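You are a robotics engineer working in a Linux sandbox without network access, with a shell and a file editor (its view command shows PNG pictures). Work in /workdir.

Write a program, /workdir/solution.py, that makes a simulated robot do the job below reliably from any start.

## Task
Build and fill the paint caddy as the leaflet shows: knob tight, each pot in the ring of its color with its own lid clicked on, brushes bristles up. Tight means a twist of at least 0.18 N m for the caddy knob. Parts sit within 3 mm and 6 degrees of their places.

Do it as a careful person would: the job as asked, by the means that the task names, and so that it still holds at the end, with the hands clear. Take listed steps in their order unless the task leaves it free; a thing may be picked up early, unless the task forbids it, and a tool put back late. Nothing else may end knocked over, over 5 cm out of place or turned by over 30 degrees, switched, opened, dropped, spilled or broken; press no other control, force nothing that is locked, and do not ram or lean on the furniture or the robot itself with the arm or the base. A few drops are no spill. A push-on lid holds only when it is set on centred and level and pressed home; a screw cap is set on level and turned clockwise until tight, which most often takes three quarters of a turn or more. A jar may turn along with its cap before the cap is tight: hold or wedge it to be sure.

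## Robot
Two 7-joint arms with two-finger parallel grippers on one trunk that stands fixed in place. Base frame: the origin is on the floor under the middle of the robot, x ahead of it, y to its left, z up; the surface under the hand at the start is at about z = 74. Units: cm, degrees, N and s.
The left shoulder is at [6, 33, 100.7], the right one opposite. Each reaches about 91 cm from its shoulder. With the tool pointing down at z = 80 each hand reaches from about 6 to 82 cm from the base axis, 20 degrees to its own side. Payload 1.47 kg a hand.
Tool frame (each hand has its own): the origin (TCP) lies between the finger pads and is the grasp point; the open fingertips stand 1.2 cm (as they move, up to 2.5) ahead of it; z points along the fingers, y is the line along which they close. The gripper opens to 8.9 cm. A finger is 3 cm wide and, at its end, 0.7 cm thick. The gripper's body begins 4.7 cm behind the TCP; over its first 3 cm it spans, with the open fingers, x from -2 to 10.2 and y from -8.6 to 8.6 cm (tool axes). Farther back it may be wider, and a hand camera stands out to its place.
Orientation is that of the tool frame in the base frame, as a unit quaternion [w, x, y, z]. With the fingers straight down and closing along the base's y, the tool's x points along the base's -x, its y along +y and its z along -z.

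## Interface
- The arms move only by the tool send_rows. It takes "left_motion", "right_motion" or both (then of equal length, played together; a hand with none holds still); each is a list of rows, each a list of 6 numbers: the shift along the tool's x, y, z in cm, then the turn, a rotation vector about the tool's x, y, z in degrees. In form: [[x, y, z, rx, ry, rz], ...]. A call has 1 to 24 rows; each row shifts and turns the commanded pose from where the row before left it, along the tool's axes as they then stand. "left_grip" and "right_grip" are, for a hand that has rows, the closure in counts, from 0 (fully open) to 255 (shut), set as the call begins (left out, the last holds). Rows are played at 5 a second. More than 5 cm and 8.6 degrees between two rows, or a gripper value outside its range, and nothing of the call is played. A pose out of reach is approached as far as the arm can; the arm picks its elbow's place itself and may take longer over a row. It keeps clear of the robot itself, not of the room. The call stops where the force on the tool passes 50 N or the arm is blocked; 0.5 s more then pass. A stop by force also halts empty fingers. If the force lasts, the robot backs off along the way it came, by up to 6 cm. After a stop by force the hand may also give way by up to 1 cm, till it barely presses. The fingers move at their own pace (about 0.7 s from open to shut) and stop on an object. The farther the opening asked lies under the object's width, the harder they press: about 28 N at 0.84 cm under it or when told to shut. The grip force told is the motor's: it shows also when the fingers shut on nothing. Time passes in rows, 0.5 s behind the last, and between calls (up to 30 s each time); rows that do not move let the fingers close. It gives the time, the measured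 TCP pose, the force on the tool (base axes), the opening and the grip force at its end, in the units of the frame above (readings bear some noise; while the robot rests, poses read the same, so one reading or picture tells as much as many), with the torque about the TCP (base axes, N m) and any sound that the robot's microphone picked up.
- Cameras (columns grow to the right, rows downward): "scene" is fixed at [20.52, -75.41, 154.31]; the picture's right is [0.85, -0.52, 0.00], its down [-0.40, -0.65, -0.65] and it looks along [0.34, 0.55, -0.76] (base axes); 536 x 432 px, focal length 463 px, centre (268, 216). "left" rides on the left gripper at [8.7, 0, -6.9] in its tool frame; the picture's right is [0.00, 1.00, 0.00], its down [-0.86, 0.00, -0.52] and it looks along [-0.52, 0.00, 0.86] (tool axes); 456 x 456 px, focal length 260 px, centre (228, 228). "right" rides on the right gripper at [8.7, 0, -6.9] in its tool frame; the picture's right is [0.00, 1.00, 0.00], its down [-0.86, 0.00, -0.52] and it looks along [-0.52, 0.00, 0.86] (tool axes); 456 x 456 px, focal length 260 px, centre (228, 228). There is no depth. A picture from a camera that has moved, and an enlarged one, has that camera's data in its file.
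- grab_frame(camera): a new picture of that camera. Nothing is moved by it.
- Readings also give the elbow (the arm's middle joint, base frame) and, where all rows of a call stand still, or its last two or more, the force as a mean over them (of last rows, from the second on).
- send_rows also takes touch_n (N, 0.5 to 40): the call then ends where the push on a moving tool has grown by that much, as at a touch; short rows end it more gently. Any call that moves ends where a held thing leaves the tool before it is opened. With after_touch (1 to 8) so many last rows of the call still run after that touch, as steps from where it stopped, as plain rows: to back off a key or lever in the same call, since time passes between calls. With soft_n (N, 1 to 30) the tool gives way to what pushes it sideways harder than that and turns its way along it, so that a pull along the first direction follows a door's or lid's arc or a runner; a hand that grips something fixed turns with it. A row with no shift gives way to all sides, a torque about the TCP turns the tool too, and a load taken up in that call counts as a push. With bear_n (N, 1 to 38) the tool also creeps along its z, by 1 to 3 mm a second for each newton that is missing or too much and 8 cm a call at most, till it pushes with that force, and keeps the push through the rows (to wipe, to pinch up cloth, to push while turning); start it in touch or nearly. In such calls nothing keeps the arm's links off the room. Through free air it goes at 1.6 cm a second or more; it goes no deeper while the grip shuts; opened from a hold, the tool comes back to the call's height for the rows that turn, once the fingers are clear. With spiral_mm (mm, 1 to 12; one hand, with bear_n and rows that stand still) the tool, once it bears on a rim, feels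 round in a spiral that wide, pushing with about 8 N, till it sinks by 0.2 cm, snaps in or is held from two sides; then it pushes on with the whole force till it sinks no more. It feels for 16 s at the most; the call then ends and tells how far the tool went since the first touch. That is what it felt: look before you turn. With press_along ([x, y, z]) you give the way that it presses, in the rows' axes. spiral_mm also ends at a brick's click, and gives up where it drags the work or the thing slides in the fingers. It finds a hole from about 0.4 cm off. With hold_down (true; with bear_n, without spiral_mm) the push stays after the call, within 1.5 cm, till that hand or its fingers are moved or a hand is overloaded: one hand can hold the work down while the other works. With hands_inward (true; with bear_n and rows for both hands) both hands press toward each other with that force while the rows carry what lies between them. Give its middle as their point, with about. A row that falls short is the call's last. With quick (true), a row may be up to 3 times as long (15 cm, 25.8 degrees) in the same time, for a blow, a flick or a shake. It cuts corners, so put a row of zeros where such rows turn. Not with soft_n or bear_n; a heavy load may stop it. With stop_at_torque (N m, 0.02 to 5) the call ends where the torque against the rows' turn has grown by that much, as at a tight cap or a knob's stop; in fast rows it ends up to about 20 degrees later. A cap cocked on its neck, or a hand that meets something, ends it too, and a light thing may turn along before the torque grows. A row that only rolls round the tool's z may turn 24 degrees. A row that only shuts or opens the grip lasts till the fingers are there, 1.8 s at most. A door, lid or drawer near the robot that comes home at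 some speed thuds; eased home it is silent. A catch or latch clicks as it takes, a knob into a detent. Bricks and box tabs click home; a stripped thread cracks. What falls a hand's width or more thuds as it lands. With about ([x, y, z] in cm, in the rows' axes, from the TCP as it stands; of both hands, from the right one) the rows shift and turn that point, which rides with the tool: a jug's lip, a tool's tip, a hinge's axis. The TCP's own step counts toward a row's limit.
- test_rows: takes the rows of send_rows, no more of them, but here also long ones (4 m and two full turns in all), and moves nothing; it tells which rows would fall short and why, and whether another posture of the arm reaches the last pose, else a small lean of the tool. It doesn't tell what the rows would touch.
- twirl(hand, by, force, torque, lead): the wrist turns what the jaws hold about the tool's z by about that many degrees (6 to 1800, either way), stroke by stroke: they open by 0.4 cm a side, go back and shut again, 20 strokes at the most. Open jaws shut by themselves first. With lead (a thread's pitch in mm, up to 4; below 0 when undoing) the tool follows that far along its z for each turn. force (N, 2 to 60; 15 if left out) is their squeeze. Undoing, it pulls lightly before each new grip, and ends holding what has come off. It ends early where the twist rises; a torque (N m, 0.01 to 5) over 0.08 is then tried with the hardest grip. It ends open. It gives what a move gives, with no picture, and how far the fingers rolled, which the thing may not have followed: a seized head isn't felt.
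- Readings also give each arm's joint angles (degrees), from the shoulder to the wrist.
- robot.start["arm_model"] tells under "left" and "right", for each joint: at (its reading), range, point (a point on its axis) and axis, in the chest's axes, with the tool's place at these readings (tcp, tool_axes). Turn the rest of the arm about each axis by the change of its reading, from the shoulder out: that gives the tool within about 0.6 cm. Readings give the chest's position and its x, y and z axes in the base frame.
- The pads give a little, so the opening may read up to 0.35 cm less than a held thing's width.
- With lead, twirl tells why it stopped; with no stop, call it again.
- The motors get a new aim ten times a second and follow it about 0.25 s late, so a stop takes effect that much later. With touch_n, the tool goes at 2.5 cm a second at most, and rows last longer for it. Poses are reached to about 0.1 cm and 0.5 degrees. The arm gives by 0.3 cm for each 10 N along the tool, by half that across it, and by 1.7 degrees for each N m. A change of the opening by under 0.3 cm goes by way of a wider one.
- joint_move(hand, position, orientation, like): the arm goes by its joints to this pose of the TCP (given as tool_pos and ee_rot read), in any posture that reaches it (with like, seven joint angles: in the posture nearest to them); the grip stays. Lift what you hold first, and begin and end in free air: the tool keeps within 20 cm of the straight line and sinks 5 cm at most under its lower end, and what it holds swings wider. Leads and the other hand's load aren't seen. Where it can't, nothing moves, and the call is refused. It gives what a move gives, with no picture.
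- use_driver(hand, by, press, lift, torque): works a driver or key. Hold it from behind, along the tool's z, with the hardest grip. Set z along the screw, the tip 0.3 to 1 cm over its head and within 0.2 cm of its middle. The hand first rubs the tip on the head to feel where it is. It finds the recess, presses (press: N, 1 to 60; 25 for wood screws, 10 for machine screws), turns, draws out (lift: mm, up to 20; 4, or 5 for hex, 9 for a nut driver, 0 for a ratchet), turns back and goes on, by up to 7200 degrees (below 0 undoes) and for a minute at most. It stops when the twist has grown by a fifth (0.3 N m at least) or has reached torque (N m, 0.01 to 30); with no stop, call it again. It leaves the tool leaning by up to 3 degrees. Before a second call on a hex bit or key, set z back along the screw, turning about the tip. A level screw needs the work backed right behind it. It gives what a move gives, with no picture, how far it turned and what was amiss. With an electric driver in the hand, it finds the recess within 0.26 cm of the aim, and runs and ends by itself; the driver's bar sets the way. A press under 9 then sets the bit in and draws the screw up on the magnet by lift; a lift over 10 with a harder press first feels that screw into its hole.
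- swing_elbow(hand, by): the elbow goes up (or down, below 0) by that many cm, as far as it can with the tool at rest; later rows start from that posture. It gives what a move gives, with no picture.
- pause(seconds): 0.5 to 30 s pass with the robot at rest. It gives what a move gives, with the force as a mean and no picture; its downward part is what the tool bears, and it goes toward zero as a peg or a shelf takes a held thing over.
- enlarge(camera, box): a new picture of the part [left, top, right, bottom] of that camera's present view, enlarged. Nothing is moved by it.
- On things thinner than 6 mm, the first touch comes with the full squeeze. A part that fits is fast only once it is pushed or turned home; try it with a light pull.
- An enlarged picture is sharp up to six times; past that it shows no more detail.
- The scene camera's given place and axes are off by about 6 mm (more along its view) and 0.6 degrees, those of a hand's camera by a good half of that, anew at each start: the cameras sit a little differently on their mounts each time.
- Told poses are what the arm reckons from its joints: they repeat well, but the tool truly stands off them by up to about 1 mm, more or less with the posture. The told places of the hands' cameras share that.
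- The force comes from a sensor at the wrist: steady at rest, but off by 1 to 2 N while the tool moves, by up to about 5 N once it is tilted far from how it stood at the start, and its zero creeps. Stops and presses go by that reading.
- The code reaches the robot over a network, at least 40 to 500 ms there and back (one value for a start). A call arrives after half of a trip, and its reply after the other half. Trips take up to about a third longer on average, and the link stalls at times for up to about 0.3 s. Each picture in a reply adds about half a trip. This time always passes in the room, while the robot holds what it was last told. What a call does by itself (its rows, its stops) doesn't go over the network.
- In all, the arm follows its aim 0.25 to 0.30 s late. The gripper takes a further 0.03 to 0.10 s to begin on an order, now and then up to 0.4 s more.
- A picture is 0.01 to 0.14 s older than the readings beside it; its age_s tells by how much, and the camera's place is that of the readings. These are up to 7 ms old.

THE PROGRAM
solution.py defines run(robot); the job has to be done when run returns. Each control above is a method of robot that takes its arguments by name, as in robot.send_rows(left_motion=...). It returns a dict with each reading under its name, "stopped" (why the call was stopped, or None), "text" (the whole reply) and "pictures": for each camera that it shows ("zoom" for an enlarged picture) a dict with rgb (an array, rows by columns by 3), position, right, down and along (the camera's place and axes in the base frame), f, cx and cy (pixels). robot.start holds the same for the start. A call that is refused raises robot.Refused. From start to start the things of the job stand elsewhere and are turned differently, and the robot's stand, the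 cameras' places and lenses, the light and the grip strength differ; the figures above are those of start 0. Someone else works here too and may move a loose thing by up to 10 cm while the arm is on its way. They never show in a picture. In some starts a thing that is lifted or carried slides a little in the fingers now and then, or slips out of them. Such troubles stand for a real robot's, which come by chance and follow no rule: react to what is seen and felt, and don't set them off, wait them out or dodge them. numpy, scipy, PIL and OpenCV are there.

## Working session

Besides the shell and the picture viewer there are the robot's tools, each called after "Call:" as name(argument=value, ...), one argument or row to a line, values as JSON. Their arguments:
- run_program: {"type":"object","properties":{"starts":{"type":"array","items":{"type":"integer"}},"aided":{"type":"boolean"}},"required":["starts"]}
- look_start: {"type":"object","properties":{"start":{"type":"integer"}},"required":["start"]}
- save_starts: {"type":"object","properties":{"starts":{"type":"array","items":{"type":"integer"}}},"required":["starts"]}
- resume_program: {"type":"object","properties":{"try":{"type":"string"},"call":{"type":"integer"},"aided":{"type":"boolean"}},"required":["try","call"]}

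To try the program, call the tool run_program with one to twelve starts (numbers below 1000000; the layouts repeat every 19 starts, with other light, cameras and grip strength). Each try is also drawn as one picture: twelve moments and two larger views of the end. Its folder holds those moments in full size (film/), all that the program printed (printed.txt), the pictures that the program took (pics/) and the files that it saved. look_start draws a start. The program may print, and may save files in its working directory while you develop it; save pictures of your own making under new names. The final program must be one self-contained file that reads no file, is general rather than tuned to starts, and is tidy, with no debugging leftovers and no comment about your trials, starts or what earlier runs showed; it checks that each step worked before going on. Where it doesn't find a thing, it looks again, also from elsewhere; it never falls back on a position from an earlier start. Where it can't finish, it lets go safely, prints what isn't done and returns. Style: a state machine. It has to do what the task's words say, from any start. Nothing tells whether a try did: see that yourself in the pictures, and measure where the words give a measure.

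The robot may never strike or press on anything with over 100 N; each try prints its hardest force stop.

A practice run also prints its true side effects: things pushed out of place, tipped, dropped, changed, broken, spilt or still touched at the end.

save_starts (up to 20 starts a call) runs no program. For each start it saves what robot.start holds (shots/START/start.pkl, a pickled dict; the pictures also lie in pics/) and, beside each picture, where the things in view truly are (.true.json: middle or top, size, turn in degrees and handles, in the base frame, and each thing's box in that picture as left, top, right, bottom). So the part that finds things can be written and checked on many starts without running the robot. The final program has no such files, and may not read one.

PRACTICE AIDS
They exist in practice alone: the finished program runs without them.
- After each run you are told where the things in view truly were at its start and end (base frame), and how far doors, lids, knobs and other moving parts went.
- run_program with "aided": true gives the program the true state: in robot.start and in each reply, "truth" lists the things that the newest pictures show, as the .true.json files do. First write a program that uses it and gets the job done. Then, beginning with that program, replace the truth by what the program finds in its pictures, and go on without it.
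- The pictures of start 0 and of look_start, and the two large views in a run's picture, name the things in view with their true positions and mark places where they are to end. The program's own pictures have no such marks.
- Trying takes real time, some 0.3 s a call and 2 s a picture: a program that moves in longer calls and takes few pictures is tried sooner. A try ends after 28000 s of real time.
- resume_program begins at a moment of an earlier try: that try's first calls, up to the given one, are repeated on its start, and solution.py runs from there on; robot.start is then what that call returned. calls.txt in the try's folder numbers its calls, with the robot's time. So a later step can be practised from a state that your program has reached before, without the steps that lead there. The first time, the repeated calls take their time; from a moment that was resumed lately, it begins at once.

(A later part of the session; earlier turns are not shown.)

View /workdir/runs/032_start166/film.png

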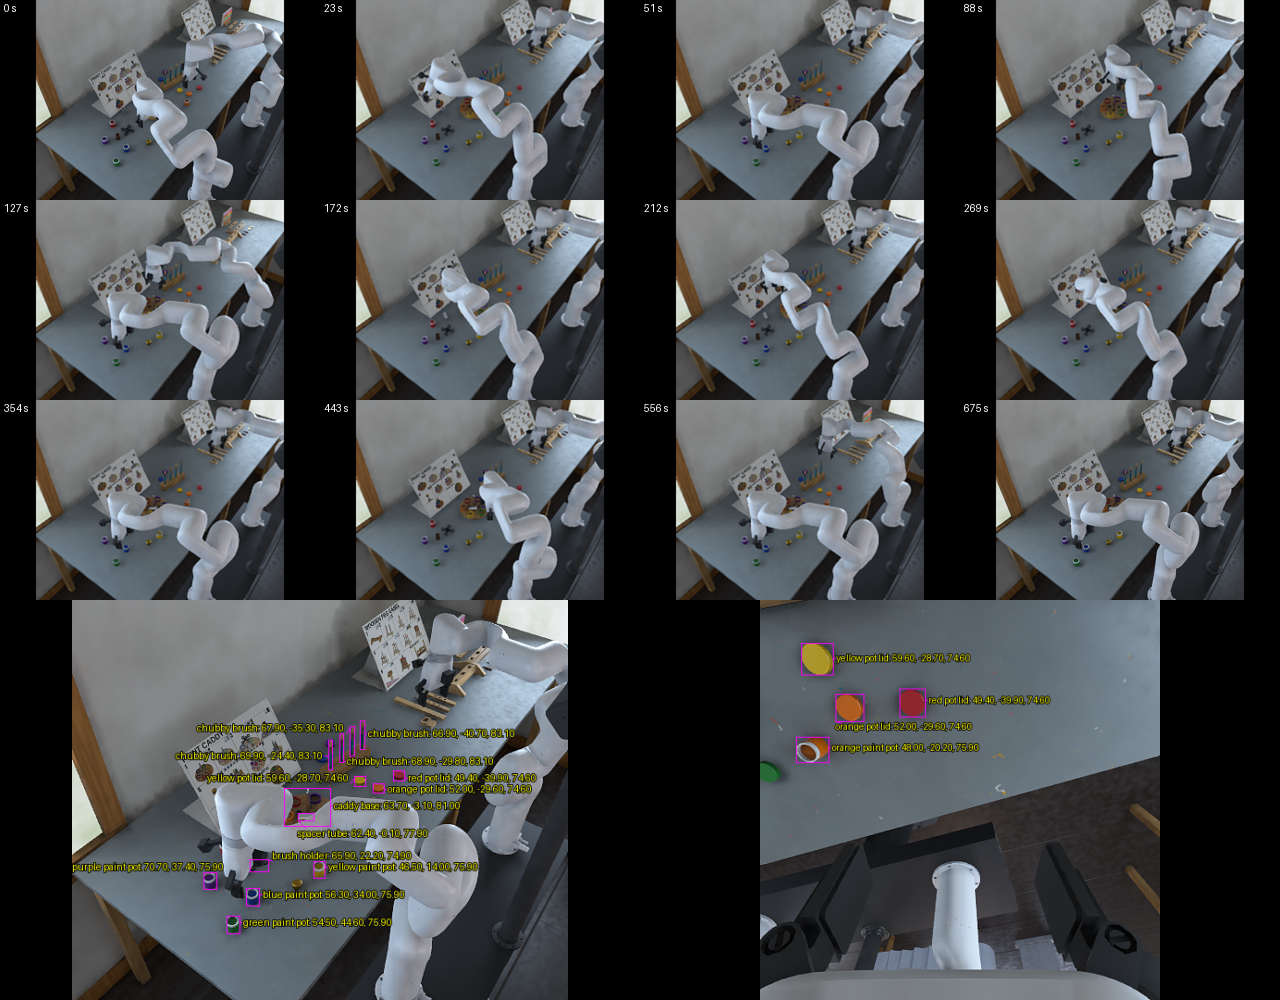

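```bash
cd /workdir && ls runs/032_start166/pics | grep png | tr '\n' ' ' && python3 - <<'E'
from PIL import Image
import glob,os
fs=sorted(glob.glob('runs/032_start166/pics/*.png'))
sel=[f for f in fs if 100<=int(os.path.basename(f)[:3])<=140]
print(sel)
W=420
im=Image.new('RGB',(W*4,W*((len(sel)+3)//4)))
for i,f in enumerate(sel):
    a=Image.open(f); print(f,a.size); im.paste(a.resize((W,W)),(W*(i%4),W*(i//4)))
im.save('/tmp/m166.png')
ims=[]
W=400
im=Image.new('RGB',(W*4,W*3))
for i,s in enumerate(range(167,178)):
    fs=sorted(glob.glob(f'runs/032_start{s}/pics/*.png'),key=lambda f:int(os.path.basename(f).split('_')[0]))
    im.paste(Image.open(fs[-2]).resize((W,W)),(W*(i%4),W*(i//4)))
im.save('/tmp/end032.png')
E
```

```text
000_left.png 000_right.png 000_scene.png 004_left.png 008_right.png 010_left.png 011_zoom.png 012_zoom.png 015_left.png 016_zoom.png 017_zoom.png 020_left.png 021_zoom.png 022_zoom.png 026_right.png 027_zoom.png 028_zoom.png 031_right.png 032_zoom.png 033_zoom.png 036_right.png 037_zoom.png 038_zoom.png 046_zoom.png 050_zoom.png 055_zoom.png 056_zoom.png 064_zoom.png 068_zoom.png 072_zoom.png 073_zoom.png 081_left.png 083_zoom.png 089_zoom.png 096_zoom.png 101_zoom.png 105_zoom.png 109_zoom.png 111_zoom.png 114_zoom.png 119_left.png 121_zoom.png 127_zoom.png 136_zoom.png 140_zoom.png 143_zoom.png 148_zoom.png 152_zoom.png 156_zoom.png 164_zoom.png 169_zoom.png 174_zoom.png 179_zoom.png 181_zoom.png 184_zoom.png 191_zoom.png 194_zoom.png 197_zoom.png 203_zoom.png 206_zoom.png 211_zoom.png 217_zoom.png 221_zoom.png 225_zoom.png 231_zoom.png 234_zoom.png 238_zoom.png 247_zoom.png 250_zoom.png 254_zoom.png 263_zoom.png 267_zoom.png 272_zoom.png ['runs/032_start166/pics/101_zoom.png', 'runs/032_start166/pics/105_zoom.png', 'runs/032_start166/pics/109_zoom.png',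 'runs/032_start166/pics/111_zoom.png', 'runs/032_start166/pics/114_zoom.png', 'runs/032_start166/pics/119_left.png', 'runs/032_start166/pics/121_zoom.png', 'runs/032_start166/pics/127_zoom.png', 'runs/032_start166/pics/136_zoom.png', 'runs/032_start166/pics/140_zoom.png']
runs/032_start166/pics/101_zoom.png (456, 456)
runs/032_start166/pics/105_zoom.png (456, 456)
runs/032_start166/pics/109_zoom.png (456, 456)
runs/032_start166/pics/111_zoom.png (456, 456)
runs/032_start166/pics/114_zoom.png (456, 456)
runs/032_start166/pics/119_left.png (456, 456)
runs/032_start166/pics/121_zoom.png (456, 456)
runs/032_start166/pics/127_zoom.png (456, 456)
runs/032_start166/pics/136_zoom.png (456, 456)
runs/032_start166/pics/140_zoom.png (456, 456)
```

View /tmp/end032.png

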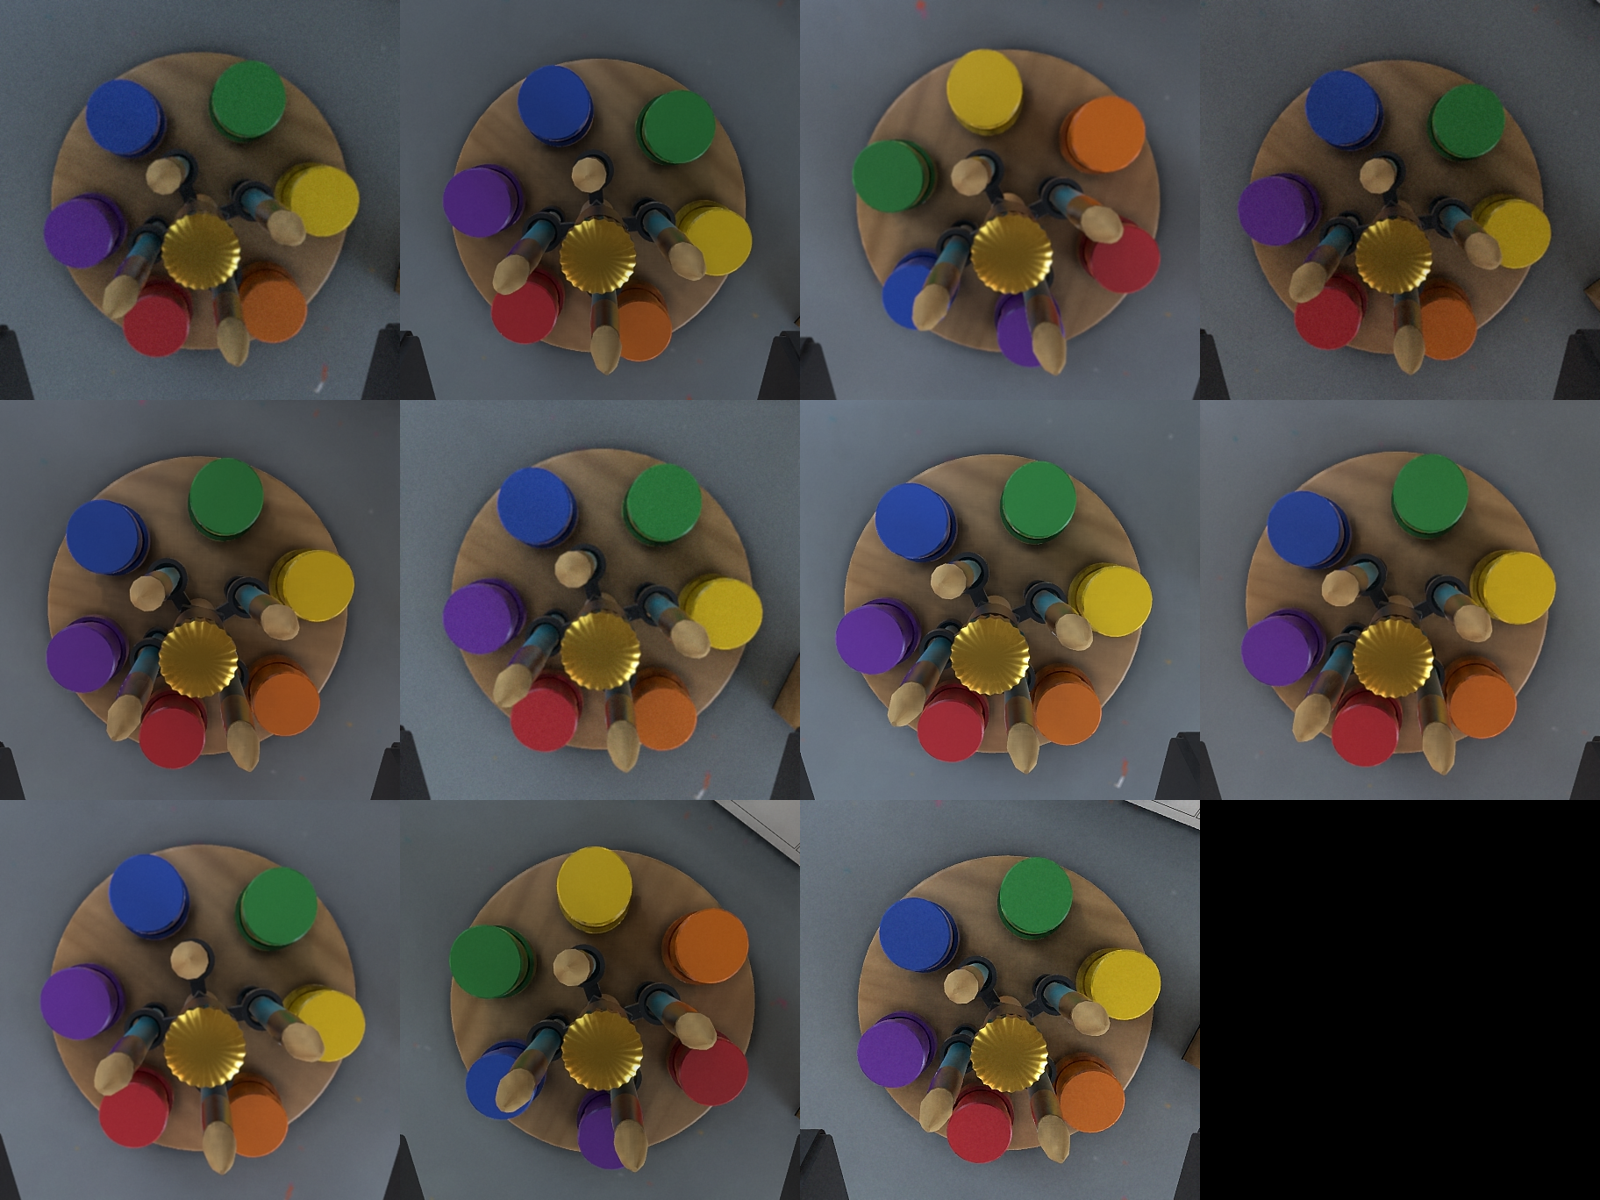

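View /tmp/m166.png

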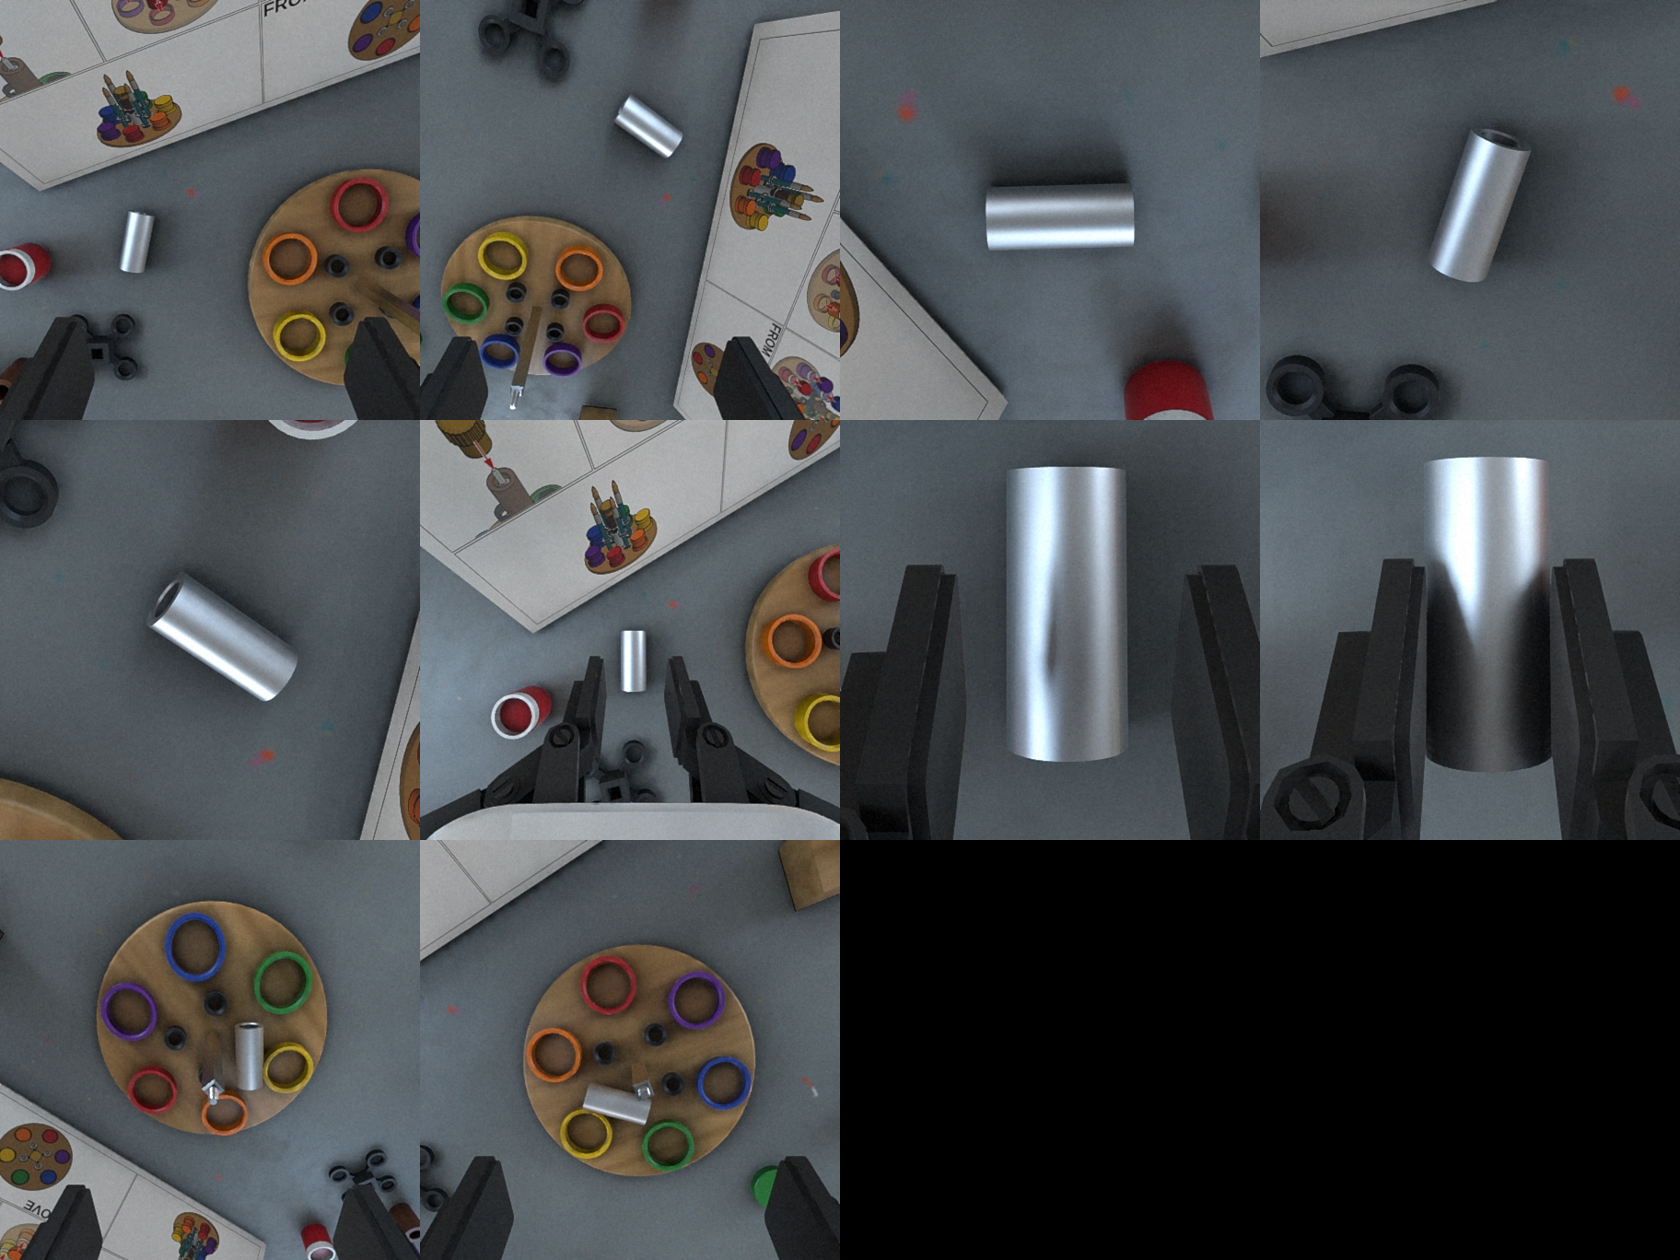

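```bash
cd /workdir && cat src/d_bench.py && cat dev/lib.py && cat dev/f9.py && cat runs/032_start166/pics/136_zoom.json
```

```text
# ------------------------------------------------------------------------- what is on the table

WIDE_GAP, NARROW_GAP = 1.6, 1.0         # how much wider than a part the jaws are opened


@dataclass(eq=False)
class Thing:
    """Its place is given on its carrier, if it has one, and is None while it is not known."""
    shape: Shape
    place: np.ndarray = None
    carrier: "Thing" = None

    @property
    def pose(self):
        return self.place if self.carrier is None else self.carrier.pose @ self.place

    @property
    def top(self):
        return apply(self.pose, self.shape.skin)[:, 2].max()

    def put(self, frame):
        self.place = frame if self.carrier is None else inverse(self.carrier.pose) @ frame

    def bounds(self, margin=0.0):
        """Points round the thing, to aim a camera at."""
        radius = self.shape.radius + margin
        return apply(self.pose, np.vstack([circle(0, radius), circle(self.shape.height if radius < 8 else 2, radius)]))


@dataclass(eq=False)
class Part(Thing):
    kind: Kind = None
    colour: str = None
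    fast: bool = False          # screwed tight or clicked on
    fallen: bool = False        # it may be anywhere and any way up
    on_head: bool = False
    last_seen: np.ndarray = None
    setbacks: tuple = ()        # the poses of the tool at which something went wrong with it
    attempts: int = 0           # how often it was looked for or reached for

    def __str__(self):
        return f"{self.colour} {self.kind.name}"

    @property
    def width(self):
        """How wide it is where it is gripped."""
        return (self.kind.upturned if self.on_head else self.kind).width

    @property
    def gape(self):
        """How wide the jaws are opened to take it."""
        return self.width + (NARROW_GAP if self.fallen else WIDE_GAP)

    def lose(self, near, fallen=True):
        self.place, self.carrier, self.last_seen, self.fallen = None, None, on_table(near)[:3, 3], fallen


class Bench:
    """What is known of the things on the table."""

    def __init__(self):
        self.base, self.rack, self.leaflet = Thing(BASE), Thing(RACK), Thing(LEAFLET)
        colours = {SPACERS: ["grey"], HOLDERS: ["black"], GRIPS: ["brown"], KNOBS: ["gold"], POTS: HUES, LIDS: HUES}
        self.parts = [Part(kind.shape, kind=kind, colour=colour) for kind in colours for colour in colours[kind]]
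        self.holes = [pose((x, 0, RACK_FLOOR)) for x in RACK_HOLES]
        self.parts += [Part(BRUSH, hole, self.rack, BRUSHES, "teal") for hole in self.holes]

    def obstacles(self, *left_out):
        things = [self.base, self.rack, self.leaflet, *self.parts]
        return [(thing.shape, thing.pose) for thing in things if thing.place is not None and thing not in left_out]

    def loose(self):
        """The parts that stand upright on the table."""
        return [part for part in self.parts if part.carrier is None and not part.fallen and part.kind is not BRUSHES]

    def seated(self):
        return [part for part in self.parts if part.carrier is self.base]

    def missing(self):
        """The parts that are not yet on the base, in the leaflet's order."""
        return [part for part in self.parts if part.carrier is not self.base]

    def vacant(self, part, carrier, places):
        """Those of the places on a carrier that no other part of this one's kind takes up."""
        taken = [other.place for other in self.parts
                 if other.carrier is carrier and other.kind is part.kind and other is not part]
        return [place for place in places if all(apart(place, other) > 1 for other in taken)]

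    def seats(self, part):
        """The places on the base that are open to a part. A brush's sockets come farthest first."""
        spots = SOCKETS if part.kind is BRUSHES else [RINGS.get(part.colour, (0, 0))]
        seats = self.vacant(part, self.base, [pose((*spot, part.kind.seat)) for spot in spots])
        return sorted(seats, key=lambda seat: -apart(self.base.pose @ seat, standing(0, self.rack.pose[1, 3])))

    def berths(self, part):
        """Pairs of a carrier and an open place on it that is made for the part."""
        holes = self.vacant(part, self.rack, self.holes if part.kind is BRUSHES else [])
        return [(self.base, seat) for seat in self.seats(part)] + [(self.rack, hole) for hole in holes]

    def settle(self, part, frame):
        """Takes note of where a lost part was found: in a berth, upright on the table or otherwise."""
        if part.shape.reversible and tilt_of(frame) > 90:
            frame = frame @ part.shape.flip
        part.on_head = tilt_of(frame) > 120 and part.kind.under is not None
        for carrier, place in self.berths(part) if part.fast or part.kind not in (KNOBS, LIDS) else ():
            if part.kind.is_home(inverse(carrier.pose @ place) @ frame):
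                part.carrier, part.place, part.fallen = carrier, place, False
                return
        if not part.shape.period:
            frame = pose(frame[:3, 3], rot(Z * bearing(frame[:3, 2])) @ rot(Y * tilt_of(frame)))
        air = apply(frame, part.shape.skin)[:, 2].min() - TABLE
        part.fast, part.fallen = False, tilt_of(frame) > 8 or air > 0.5
        if part.fallen:
            part.place = shifted(frame, -Z * air) if air < 0.3 else frame
        else:
            part.place = standing(*frame[:2, 3], yaw_of(frame) if part.shape.period else 0)

    def follow_rack(self, views):
        """Takes note if the pictures show that the rack was moved."""
        match, before = best_of(find_rack, views), yaw_of(self.rack.pose)
        if match and apart(match.pose, self.rack.pose) > 1.5:
            self.rack.place = standing(*match.pose[:2, 3], before + wrap(yaw_of(match.pose) - before, 180))

    def trace(self, part, views, around, reach, hunches=()):
        """The pose of a lost part within reach of a point, from pictures from several sides, or None."""
        if len(views) < 2:
            return None
        berths = [carrier.pose @ place for carrier, place in self.berths(part)]
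        hunches = [*hunches, *(shifted(berth, Z * rise) for berth in berths for rise in np.arange(0, 10, 0.4))]
        if part.kind in LOOSE_KINDS:
            hunches += [found.pose for view in views for found in sightings(view, [part.kind], self.obstacles())]
        return Finder(views, part.kind, part.colour, self.obstacles(), around, reach).best(berths, hunches)

    def note(self, views):
        """Brings the places of the loose parts up to date with these pictures."""
        loose = self.loose()
        kinds, fixtures = [k for k in LOOSE_KINDS if any(part.kind is k for part in loose)], self.obstacles(*loose)
        unseen = {(part.kind, part.colour): part for part in loose}
        for sighting in pooled([sighting for view in views for sighting in sightings(view, kinds, fixtures)]):
            part = unseen.get((sighting.kind, sighting.colour))
            if part is None or part.place is not None and apart(part.place, sighting.pose) > 13:
                continue
            if all(apart(other.place, sighting.pose) > min(other.shape.radius + part.shape.radius, 4.5)
                   for other in loose if other is not part and other.place is not None):
                part.place = sighting.pose
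                del unseen[sighting.kind, sighting.colour]
import glob,pickle,json,sys,time,os
for _f in sorted(glob.glob('/workdir/src/[a-y]_*.py')): exec(compile(open(_f).read(),_f,'exec'))
np.set_printoptions(precision=2,suppress=True,linewidth=200)
def logviews(run,err=None):
    out={}
    for d in pickle.load(open(f'/workdir/runs/{run}/log.pkl','rb')):
        if d['cam']=='scene': continue
        out[d['name']]=View(d,d['st'][d['cam']+'_opening'],np.zeros(6) if err is None else np.array(err[d['cam']]))
        out[d['name']].hand=d['cam']
    return out
def truth(s):
    T={};n=0;seen=set()
    for f in glob.glob(f'/workdir/shots/{s%19}/pics/*.true.json'):
        for t in json.load(open(f))['things']:
            k=t['name']
            if k=='chubby brush':
                if tuple(t['centre']) in seen: continue
                seen.add(tuple(t['centre'])); k=f'brush {n}'; n+=1
            T[k]=standing(*t['centre'][:2],t['yaw'],t['foot_top_z'][0])
    return T
def overlay(v,items,k=1,others=(),mask=False):
    im=cv2.resize(v.rgb,None,fx=k,fy=k,interpolation=cv2.INTER_CUBIC).copy()
    if mask:
        m=cv2.resize(v.free,None,fx=k,fy=k,interpolation=cv2.INTER_NEAREST)<.5; im[m]=im[m]//2+np.array([60,0,60],np.uint8)
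    for it in items:
        shape,fr=it[:2]
        P,_,_=edges_of(v,shape,fr,others)
        if not len(P): continue
        for u in (v.project(P)+.5)*k-.5:
            c,r=int(round(u[0])),int(round(u[1]))
            if 0<=c<im.shape[1]-1 and 0<=r<im.shape[0]-1: im[r:r+(2 if k>1 else 1),c:c+(2 if k>1 else 1)]=(0,255,0)
        if len(it)>2:
            u=v.project(fr[:3,3])*k; cv2.putText(im,it[2],(int(u[0])+8,int(u[1])-10),0,.4,(255,255,0),1)
    return im
def sheet(ims,out='/tmp/a.png',cols=4):
    ims=list(ims)
    while len(ims)%cols: ims.append(0*ims[0])
    cv2.imwrite(out,np.vstack([np.hstack(ims[i:i+cols]) for i in range(0,len(ims),cols)])[:,:,::-1])
WB=int(os.environ.get('WB',1))
def start_pic(folder,hand):
    j=json.load(open(f'{folder}/000_{hand}.json')); j['rgb']=cv2.imread(f'{folder}/000_{hand}.png')[:,:,::-1]; return j
class Run:
    def __init__(s,name):
        s.name=name; s.d=pickle.load(open(f'/workdir/runs/{name}/log.pkl','rb'))
        s.files=sorted((f for f in glob.glob(f'/workdir/runs/{name}/pics/*.png') if 'scene' not in f and '/000_' not in f),key=lambda f:int(os.path.basename(f).split('_')[0]))
        assert len(s.files)==len(s.d['views']),(len(s.files),len(s.d['views']))
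    def view(s,n):
        f=s.files[sorted(s.d['views']).index(n)]; m=s.d['views'][n]; t=m['told']
        pic=dict(rgb=cv2.imread(f)[:,:,::-1],f=m['f'],cx=m['centre'][0]+.5,cy=m['centre'][1]+.5,position=t[:3,3],right=t[:3,0],down=t[:3,1],along=t[:3,2])
        return View(pic,m['opening'],m['mount'],m['gains'] if 'gains' in m else s.gains(m['hand']) if WB else np.ones(3))
    def gains(s,h):
        if not hasattr(s,'_g'): s._g={k:white_balance(View(start_pic(f'/workdir/runs/{s.name}/pics',k),8.89,np.zeros(6),np.ones(3))) for k in('left','right')}
        return s._g[h]
    def fits(s,n): return [f for f in s.d['fits'] if f['n']==n]
    def show(s,n,k=1):
        v=s.view(n); im=overlay(v,[(globals()[f['shape']],f['pose']) for f in s.fits(n)[-1:]],k,[(globals()[a],b) for f in s.fits(n)[-1:] for a,b in f['others']])
        cv2.putText(im,str(n),(4,14),0,.5,(255,255,0),1); return im
exec(open('/workdir/dev/f3.py').read().split("if __name__")[0])
for name in sys.argv[2:]:
  try: r=Run(name)
  except Exception as e: continue
  for f in r.d['fallen'] or []:
    if f['shape']!=sys.argv[1] or 'berths' not in f: continue
    shape=globals()[f['shape']]; kind=KIND[shape]; views=[r.view(n) for n in f['ns']]; t0=time.time()
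    F=Finder(views,kind,f['colour'],[(globals()[a],b) for a,b in f['others']],f['around'],f.get('reach',16))
    res=F.best(f['berths'],f['hunches']); d=lambda p: None if p is None else (apply(p,shape.middle).round(1),round(tilt_of(p)),round(support(views,shape,p,F.others).support,2))
    print(name,f['ns'][0],len(views),'old',d(f['result']),'new',d(res),'%.0fs'%(time.time()-t0),flush=True)
{"position": [57.13, -8.16, 104.34], "right": [-0.6247, 0.7809, 0.0029], "down": [0.6696, 0.5337, 0.5167], "along": [0.4019, 0.3247, -0.8562], "f": 354.7, "cx": 228.0, "cy": 311.3, "age_s": 0.022}
```

```bash
cd /workdir && cat src/b_vision.py && cat dev/z_debug.py
```

```text
# ------------------------------------------------------------------------------------ pictures

def lookup(image, pixels):
    """The image's values at these pixels (an array of any shape that ends in column, row)."""
    flat = pixels.reshape(-1, 2).astype(np.float32)
    padded = np.zeros((-(-len(flat) // 1024) * 1024, 2), np.float32)
    padded[:len(flat)] = flat
    values = cv2.remap(image, padded.reshape(-1, 1024, 2), None, cv2.INTER_LINEAR)
    return values.reshape(len(padded), -1)[:len(flat)].reshape(pixels.shape[:-1] + image.shape[2:])


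def edge_field(image, floor):
    """Edge directions as doubled-angle vectors, whose length tends to 1 for edges well over floor."""
    gx, gy = (cv2.Sobel(image, cv2.CV_32F, *order, scale=1 / 8) for order in ((1, 0), (0, 1)))
    vectors = np.dstack([(gx * gx - gy * gy).sum(2), (2 * gx * gy).sum(2)])
    strength = np.linalg.norm(vectors, axis=2, keepdims=True)
    return vectors / (strength + np.float32(floor ** 2))


def doubled(normals):
    return np.stack([normals[..., 0] ** 2 - normals[..., 1] ** 2, 2 * normals[..., 0] * normals[..., 1]], -1)


@dataclass
class Tint:
    hue: float
    saturation: float
    value: float

    @classmethod
    def of(cls, rgb):
        hue, saturation, value = colorsys.rgb_to_hsv(*(np.asarray(rgb, float) / 255))
        return cls(hue * 360, saturation, value)

    def near(self, hue, within, least_saturation):
        return abs(wrap(self.hue - hue)) < within and self.saturation > least_saturation

    @property
    def paint(self):
        """The name of the paint that this is, or None."""
        name = min(HUES, key=lambda colour: abs(wrap(self.hue - HUES[colour])))
        return name if self.near(HUES[name], 38 if name == "green" else 22, 0.42 if name == "blue" else 0.3) else None


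class View:
    """A picture from a hand's camera, with the camera's model. gains are for its red, green and blue."""

    def __init__(self, picture, opening, mount_error, gains):
        self.rgb = np.ascontiguousarray(np.clip(picture["rgb"][..., :3] * gains + 0.5, 0, 255), np.uint8)
        self.f, self.centre = picture["f"], np.array([picture["cx"], picture["cy"]]) - 0.5
        axes = Rotation.from_matrix(np.array([picture[k] for k in ("right", "down", "along")]).T).as_matrix()
        self.told = pose(picture["position"], axes)
        self.tool = self.told @ inverse(CAMERA)
        self.opening = opening
        self.soft = cv2.GaussianBlur(np.sqrt(self.rgb.astype(np.float32) / 255), (0, 0), 1.0)
        grain = np.median(np.linalg.norm(np.diff(self.soft, axis=1), axis=2))
        self.floor = float(np.clip(3 * grain, 0.007, 0.014))
        self.edges = edge_field(self.soft, self.floor)
        self.remount(mount_error)

    def remount(self, error):
        """Takes the camera to sit off its told place by error (shift and turn in its own axes)."""
        self.camera = self.told @ pose(error[:3], rot(error[3:]))
        self.eye = self.camera[:3, 3]
        inside = np.zeros(self.rgb.shape[:2], np.float32)
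        inside[2:-2, 2:-2] = 1
        self.inside = self.without(inside, [gripper_blocks(self.opening)[PALM]])
        self.free = self.without(self.inside, gripper_blocks(self.opening)[:PALM])

    def without(self, mask, blocks):
        mask = mask.copy()
        for block in blocks:
            corners = block.reshape(-1, 3)
            corners = corners + 0.15 * np.sign(corners - corners.mean(0))
            corners[:, 2] = np.maximum(corners[:, 2], -7.5)
            pixels = np.clip(self.project(apply(self.tool, corners)), -2e4, 2e4).astype(np.int32)
            cv2.fillConvexPoly(mask, cv2.convexHull(pixels), 0)
        return mask

    def project(self, points):
        local = (points - self.eye) @ self.camera[:3, :3]
        return self.centre + self.f * local[..., :2] / np.maximum(local[..., 2:], 0.1)

    def scale(self, point):
        """Pixels to the cm at a point."""
        return self.f / max((point - self.eye) @ self.camera[:3, 2], 1.0)

    def normals(self, points, tangents):
        way = self.project(points + 0.01 * tangents) - self.project(points)
        return way[..., ::-1] * (1, -1) / (np.linalg.norm(way, axis=-1, keepdims=True) + 1e-12)

    def shows(self, points, others=()):
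        """Which points are in the picture and hidden neither by others nor by the fingers."""
        pixels, local = self.project(points), apply(inverse(self.tool), points)
        in_front = (abs(local[:, 1]) < self.opening / 2 + 0.15) | (local[:, 0] > 1.5)
        shown = np.where(in_front, lookup(self.inside, pixels), lookup(self.free, pixels)) > 0.99
        for shape, frame in others:
            back = inverse(frame)
            shown &= ~shape.hides(apply(back, points), apply(back, self.eye), 0.0)
        return shown

    def tint(self, points, others=(), vivid=False):
        """The median colour at those points that show, or of the most vivid third of them."""
        points = points[self.shows(points, others)]
        if len(points) < 3:
            return Tint(np.nan, np.nan, np.nan)
        colours = lookup(self.rgb, self.project(points)).astype(float)
        if vivid:
            colours = colours[np.argsort(colours.min(1) / (colours.max(1) + 20))[:len(colours) // 3]]
        return Tint.of(np.median(colours, axis=0))

    def plan(self, image, height, corner, cell, size):
        """The image as it falls on a level plane: rows run along y and columns along x from corner."""
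        axes = self.camera[:3, :3]
        plane = axes.T @ np.column_stack([cell * X, cell * Y, (*corner, height) - self.eye])
        lens = np.array([[self.f, 0, self.centre[0]], [0, self.f, self.centre[1]], [0, 0, 1]])
        return cv2.warpPerspective(image, lens @ plane, size, flags=cv2.INTER_LINEAR | cv2.WARP_INVERSE_MAP)


def white_balance(view):
    """The gains that take a camera's colour cast away, from its view of the bluish grey table."""
    points = np.array(list(itertools.product(range(32, 80), range(-50, 50), [TABLE])))
    colours = lookup(view.rgb, view.project(points[view.shows(points)])) + 1.0
    return np.array([0.92, 1.0, 1.09]) / np.median(colours / colours[:, 1:2], axis=0)


@dataclass
class Match:
    """A shape laid over pictures: how well the edges agree, what share of them shows and how many points."""
    pose: np.ndarray
    support: float
    seen: float
    count: int


def edges_of(view, shape, frame, others):
    points, tangents = shape.outline(apply(inverse(frame), view.eye))
    points, tangents = apply(frame, points), tangents @ frame[:3, :3].T
    shown = view.shows(points, others)
    return points[shown], tangents[shown], shown.mean()


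def moved(frame, pivot, step):
    """The frame after a step (shift, turn) made in the pivot's axes and about its origin."""
    return pivot @ pose(step[:3], rot(step[3:])) @ inverse(pivot) @ frame


def agreement(view, points, tangents):
    """For each point of an edge: up to 1 if the picture has an edge there that runs the same way."""
    pixels, normals = view.project(points), view.normals(points, tangents)
    near = pixels[:, None] + normals[:, None] * np.array([-0.7, 0, 0.7])[:, None]
    return (lookup(view.edges, near) * doubled(normals)[:, None]).sum(2).max(1)


def support(views, shape, frame, others=()):
    agreements, shares = [], []
    for view in views:
        points, tangents, seen = edges_of(view, shape, frame, others)
        shares.append(seen)
        if len(points) >= 8:
            agreements.extend(agreement(view, points, tangents))
    return Match(frame, float(np.mean(agreements or [0])), float(np.mean(shares)), len(agreements))


def search(view, shape, frame, pivot, spans, others=(), keep=1):
    """The best poses on a grid of steps within spans (shift, turn) from frame, best first."""
    points, tangents, _ = edges_of(view, shape, frame, others)
    if len(points) < 8:
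        return [frame]
    stride = 1 + len(points) // 150
    points, tangents = points[::stride], tangents[::stride]
    pixels, normals = view.project(points), view.normals(points, tangents)
    nudged = [view.project(apply(moved(np.eye(4), pivot, 0.01 * unit), points)) for unit in np.eye(6)]
    speeds = [np.sqrt(np.mean((there - pixels) ** 2) * 2) / 0.01 for there in nudged]
    pitch = 2.5
    while np.prod([2 * np.ceil(s * v / pitch) + 1 for s, v in zip(spans, speeds)]) > 6000:
        pitch *= 1.15
    ticks = [np.linspace(-s, s, 2 * int(np.ceil(s * v / pitch)) + 1) for s, v in zip(spans, speeds)]
    steps = np.stack(np.meshgrid(*ticks, indexing="ij"), -1).reshape(-1, 6)
    turns = pivot[:3, :3] @ rot(steps[:, 3:])
    places = pivot[:3, 3] + steps[:, :3] @ pivot[:3, :3].T
    tried = apply(inverse(pivot), points) @ turns.transpose(0, 2, 1) + places[:, None]
    edges = cv2.GaussianBlur(view.edges, (0, 0), 0.4 * pitch)
    scores = np.einsum("kni,ni->k", lookup(edges, view.project(tried)), doubled(normals))
    grid = scores.reshape([len(t) for t in ticks])
    peaks = np.flatnonzero(grid == maximum_filter(grid, 3))
    return [moved(frame, pivot, steps[k]) for k in peaks[np.argsort(-scores[peaks])[:keep]]]


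def nearest_edges(view, points, tangents, reach, nudges):
    """For each point: the way in pixels to the nearest edge, how sure that is, and how each nudge moves it."""
    pixels, normals = view.project(points), view.normals(points, tangents)
    offsets = np.arange(-reach - 1, reach + 1.1, 0.5)
    profile = lookup(view.soft, pixels[:, None] + normals[:, None] * offsets[:, None])
    slope, offsets = np.linalg.norm(profile[:, 2:] - profile[:, :-2], axis=2), offsets[2:-2]
    before, at, after = slope[:, :-2], slope[:, 1:-1], slope[:, 2:]
    merit = ((at >= before) & (at > after)) * at / (at + 2 * view.floor) * np.exp(-(offsets / reach) ** 2)
    best = np.arange(len(points)), merit.argmax(1)
    bend = np.minimum(before[best] - 2 * at[best] + after[best], -1e-9)
    gaps = offsets[best[1]] + 0.25 * (before[best] - after[best]) / bend
    trust = (merit[best] > 0) * at[best] ** 2 / (at[best] ** 2 + view.floor ** 2)
    pulls = [((view.project(apply(nudge, points)) - pixels) * normals).sum(1) for nudge in nudges]
    return gaps, trust, np.column_stack(pulls)


def refine(views, shape, frame, pivot, play, others=(), reaches=(5, 3, 2, 2)):
    """Draws the shape onto the nearest edges; play is how freely it may shift and turn."""
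    play = np.asarray(play, float)
    units = np.diag(play)[play > 0]
    amounts, nudges = np.zeros(len(units)), [moved(np.eye(4), pivot, 0.01 * unit) for unit in units]
    for reach in reaches:
        outlines = [(view, *edges_of(view, shape, moved(frame, pivot, amounts @ units), others)[:2]) for view in views]
        found = [nearest_edges(*outline, reach, nudges) for outline in outlines if len(outline[1]) >= 8]
        if not found:
            break
        gaps, trust, pulls = (np.concatenate(column) for column in zip(*found))
        pulls, change = pulls / 0.01, np.zeros(len(units))
        for _ in range(4):
            weights = trust / (1 + ((gaps - pulls @ change) / (0.3 * reach)) ** 2) / 4
            change = np.linalg.solve(pulls.T @ (pulls * weights[:, None]) + np.eye(len(units)),
                                     pulls.T @ (gaps * weights) - amounts)
        amounts += change
    return support(views, shape, moved(frame, pivot, amounts @ units), others)


def locate(view, shape, frame, spans, play, pivot=None, others=(), keep=3):
    """Searches round frame, refines the likeliest poses and returns the best match."""
    pivot = pose(frame[:3, 3]) if pivot is None else pivot
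    matches = [refine([view], shape, start, start @ inverse(frame) @ pivot, play, others)
               for start in search(view, shape, frame, pivot, spans, others, keep)]
    return max(matches, key=lambda match: match.support)


def likeliest(options):
    """The best match from pairs of a doubt and a match."""
    return max(options, key=lambda option: option[1].support - option[0])[1]


# ---- development tail
import pickle as _pk, time as _time, traceback as _tb
np.set_printoptions(precision=2, suppress=True, linewidth=220)
_D = {'t': 0.0, 'f': None, 'pic': 0, 'truth': {}, 'job': None}
def _log(*a):
    if _D['f'] is None: _D['f'] = open('log.txt', 'w')
    print(f"{_D['t']:6.1f}", *a, file=_D['f'], flush=True)
def _things(r):
    t = r.get('truth') or []
    return t['things'] if isinstance(t, dict) else t
class _Robot:
    def __init__(s, r): s.r = r; s.start = r.start; s.Refused = r.Refused; s.n = 0
    def __getattr__(s, name):
        f = getattr(s.r, name)
        def call(**kw):
            s.n += 1
            if _D['t'] > globals().get('CAP', 3200): raise RuntimeError('time cap')
            try: r = f(**kw)
            except s.r.Refused as e:
                _log(f'   #{s.n}', name, 'REFUSED', e); raise
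            _D['t'] = r.get('time_s', _D['t'])
            if name in ('grab_frame', 'enlarge'):
                _D['pic'] = s.n; _D['truth'][s.n] = _things(r); return r
            h = kw.get('hand') or ('left' if 'left_motion' in kw else 'right')
            if h + '_tool_pos' in r:
                extra = [l[:70] for l in r['text'].split('\n') if l.startswith(('heard', 'fingers', 'strokes'))]
                opts = {k: v for k, v in kw.items() if not k.endswith('motion') and k not in ('hand', 'position', 'orientation', 'like')}
                _log(f'   #{s.n}', name[:5], h[0], len(kw.get(h + '_motion', [])), opts or '', 'p', r[h + '_tool_pos'], 'F', r[h + '_wrist_force'], 'M', r[h + '_moment'][2], 'o', r[h + '_opening'], 'ez', r[h + '_elbow'][2], 'J', [round(j) for j in r[h + '_joint angles']], (r['stopped'] or '')[:110], extra or '')
            return r
        return call
def _truth_of(part):
    for x in _D['truth'].get(_D['pic'], []):
        if part and part.kind.name.split()[-1] in x['name'] and (part.kind not in (POTS, LIDS) or part.colour in x['name']) and 'rack' not in x['name']:
            _log('  truth', {k: v for k, v in x.items() if k not in ('box', 'handles')})
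def _wrap_state(name):
    f = getattr(Job, name)
    def g(self):
        _log(name.upper(), self.part or ''); c = _time.process_time()
        out = f(self)
        if name == 'choose' and out in (State.APPROACH, State.RAKE):
            p = self.plan
            _log('  plan', p.part, p.hand.name, 'cost', round(p.cost, 1), 'lean', round(bearing((-p.grasp[2, 2], p.grasp[0, 2]))), 'at', p.start[:3, 3], 'tilt', round(tilt_of(p.start)), 'yaw', round(yaw_of(p.start)), '->', p.place is not None and (round(yaw_of(p.target)), round(tilt_of(p.target))), 'base' if p.final else 'table', 'cpu', round(_time.process_time() - c, 1))
        if name == 'calibrate':
            _log('  gains', [h.gains for h in self.hands]); _log('  mounts', [h.mount_error for h in self.hands], 'parts', [(str(p), None if p.place is None else p.pose[:2, 3].round(1).tolist()) for p in self.bench.parts])
        if name == 'search':
            p = self.part
            _log('  found', p, None if p.place is None else ('middle', apply(p.pose, Z * p.shape.height / 2), 'axis', p.pose[:3, 2], 'fallen', p.fallen, 'carrier', p.carrier is not None), 'cpu', round(_time.process_time() - c, 1)); _truth_of(p)
        _D.setdefault('states', []).append((self.robot.n, out.name, _snapshot(self)))
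        return out
    setattr(Job, name, g)
_F = ('fast', 'fallen', 'last_seen', 'setbacks', 'on_head', 'attempts')
def _snapshot(j):
    b = j.bench; T = [b.base, b.rack, b.leaflet] + b.parts; ix = lambda t: None if t is None else T.index(t)
    p = j.plan
    return dict(things=[(t.place, ix(t.carrier)) for t in T], extra=[{k: getattr(t, k) for k in _F} for t in b.parts], mounts=[h.mount_error for h in j.hands], skews=[h.skew for h in j.hands], hand=j.hands.index(j.hand), part=ix(j.part), holding=j.holding,
                plan=None if p is None else dict(vars(p), part=ix(p.part), hand=j.hands.index(p.hand), carrier=ix(p.carrier)))
def _restore(j, s):
    b = j.bench; T = [b.base, b.rack, b.leaflet] + b.parts; th = lambda i: None if i is None else T[i]
    for t, (pl, c) in zip(T, s['things']): t.place, t.carrier = pl, th(c)
    for t, e in zip(b.parts, s['extra']): vars(t).update(e)
    for h, m, k in zip(j.hands, s['mounts'], s['skews']): h.mount_error, h.skew, h.calibrated = m, k, True
    j.hand = j.hands[s['hand']]; j.part, j.holding = th(s['part']), s['holding']
    if s['plan']: j.plan = Plan(**dict(s['plan'], part=th(s['plan']['part']), hand=j.hands[s['plan']['hand']], carrier=th(s['plan']['carrier'])))
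for _s in State:
    if _s is not State.FINISH: _wrap_state(_s.name.lower())
_names = {id(v): k for k, v in list(globals().items()) if isinstance(v, Shape)}
_locate = locate
def locate(view, shape, frame, spans, play, pivot=None, others=(), keep=3):
    m = _locate(view, shape, frame, spans, play, pivot, others, keep)
    if hasattr(view, 'n') and not _D.get('quiet') and shape is not RACK and _D['job'].bench.leaflet.place is not None:
        d = turn_of(m.pose @ inverse(frame))
        _log(f'      fit {_names.get(id(shape))} pic#{view.n} s{m.support:.2f} v{m.seen:.2f} at', m.pose[:3, 3], 'shift', m.pose[:3, 3] - frame[:3, 3], 'turn', d, 'tilt', round(tilt_of(m.pose), 1))
        _D.setdefault('fits', []).append(dict(n=view.n, shape=_names.get(id(shape)), frame=frame, pose=m.pose, spans=spans, play=play, pivot=pivot, others=[(_names.get(id(s)), f) for s, f in others]))
    return m
_seat = Job.seat_match
def _seat2(self, view, part):
    _D['quiet'] = True; m = _seat(self, view, part); _D['quiet'] = False; views = [view]
    _log(f'      fit {_names.get(id(part.shape))} pic#{views[0].n} s{m.support:.2f} v{m.seen:.2f} at', (part.pose @ m.pose)[:3, 3], 'shift', m.pose[:3, 3], 'turn', turn_of(m.pose), 'tilt', round(tilt_of(m.pose), 1))
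    for v in views: _D.setdefault('fits', []).append(dict(n=v.n, shape=_names.get(id(part.shape)), frame=part.pose, pose=part.pose @ m.pose, others=[(_names.get(id(s)), f) for s, f in self.bench.obstacles(part)]))
    return m
Job.seat_match = _seat2
_lsq = least_squares
def least_squares(*a):
    r = _lsq(*a); _log('      mount cost', round(r.cost, 1), len(r.fun)); return r
_fb = Finder.best
_fi = Finder.__init__
def _fi2(self, views, kind, colour, *a):
    _fi(self, views, kind, colour, *a); self.colour = colour
def _fb2(self, berths, hunches):
    c = _time.process_time(); r = _fb(self, berths, hunches); views = self.views
    _D.setdefault('fallen', []).append(dict(ns=[v.n for v in views], shape=_names[id(self.shape)], colour=self.colour, around=self.around, reach=self.reach, berths=berths, others=[(_names.get(id(s)), f) for s, f in self.others], hunches=hunches, result=r))
    _log('      fallen', [v.n for v in views], None if r is None else (apply(r, self.shape.middle), round(tilt_of(r)), round(self.merit(support(views, self.shape, r, self.others)), 2)), 'cpu', round(_time.process_time() - c, 1))
    return r
Finder.best, Finder.__init__ = _fb2, _fi2
_look = Hand.look
def _look2(self, points=None, box=None):
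    v = _look(self, points, box); v.n = _D['pic']
    _D.setdefault('views', {})[v.n] = dict(hand=self.name, told=v.told, f=v.f, centre=v.centre, opening=v.opening, mount=self.mount_error, gains=self.gains)
    return v
Hand.look = _look2
_hold = Job.measure_hold
def _hold2(self, first=False):
    g = self.plan.grasp; _D['quiet'] = True; r = _hold(self, first); _D['quiet'] = False; a, b = inverse(g), inverse(self.plan.grasp)
    _log(f'      hold: pic#{_D["pic"]}', _D['opts'], 'origin in tool', b[:3, 3], 'change', b[:3, 3] - a[:3, 3], 'turn', turn_of(b @ inverse(a)), r)
    tool = _D['views'][_D['pic']]['told'] @ inverse(CAMERA)
    _D.setdefault('fits', []).append(dict(n=_D['pic'], shape=_names[id(self.part.shape)], frame=tool @ a, pose=tool @ b, hold=first, others=[(_names.get(id(s)), f) for s, f in self.bench.obstacles()]))
    return r
_likeliest = likeliest
def likeliest(options):
    _D['opts'] = 's ' + '/'.join(f'{m.support:.2f}' for _, m in options); return _likeliest(options)
Job.measure_hold = _hold2
_setback = Job.setback
def _setback2(self, trouble):
    _log('TROUBLE', trouble, '|', self.hand.reply['text'][-400:].replace('\n', ' | '))
    self.robot.grab_frame(camera='scene'); _log('  scene pic', self.robot.n); _truth_of(self.part)
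    return _setback(self, trouble)
Job.setback = _setback2
def run(robot):
    j = _D['job'] = Job(_Robot(robot))
    try:
        if 'MAIN' in globals(): MAIN(j)
        else: j.run()
    except Exception:
        _log(_tb.format_exc()); print(_tb.format_exc()[-900:])
    finally:
        _pk.dump({k: _D.get(k) for k in ('states', 'fits', 'views', 'truth', 'fallen')}, open('log.pkl', 'wb'))
```

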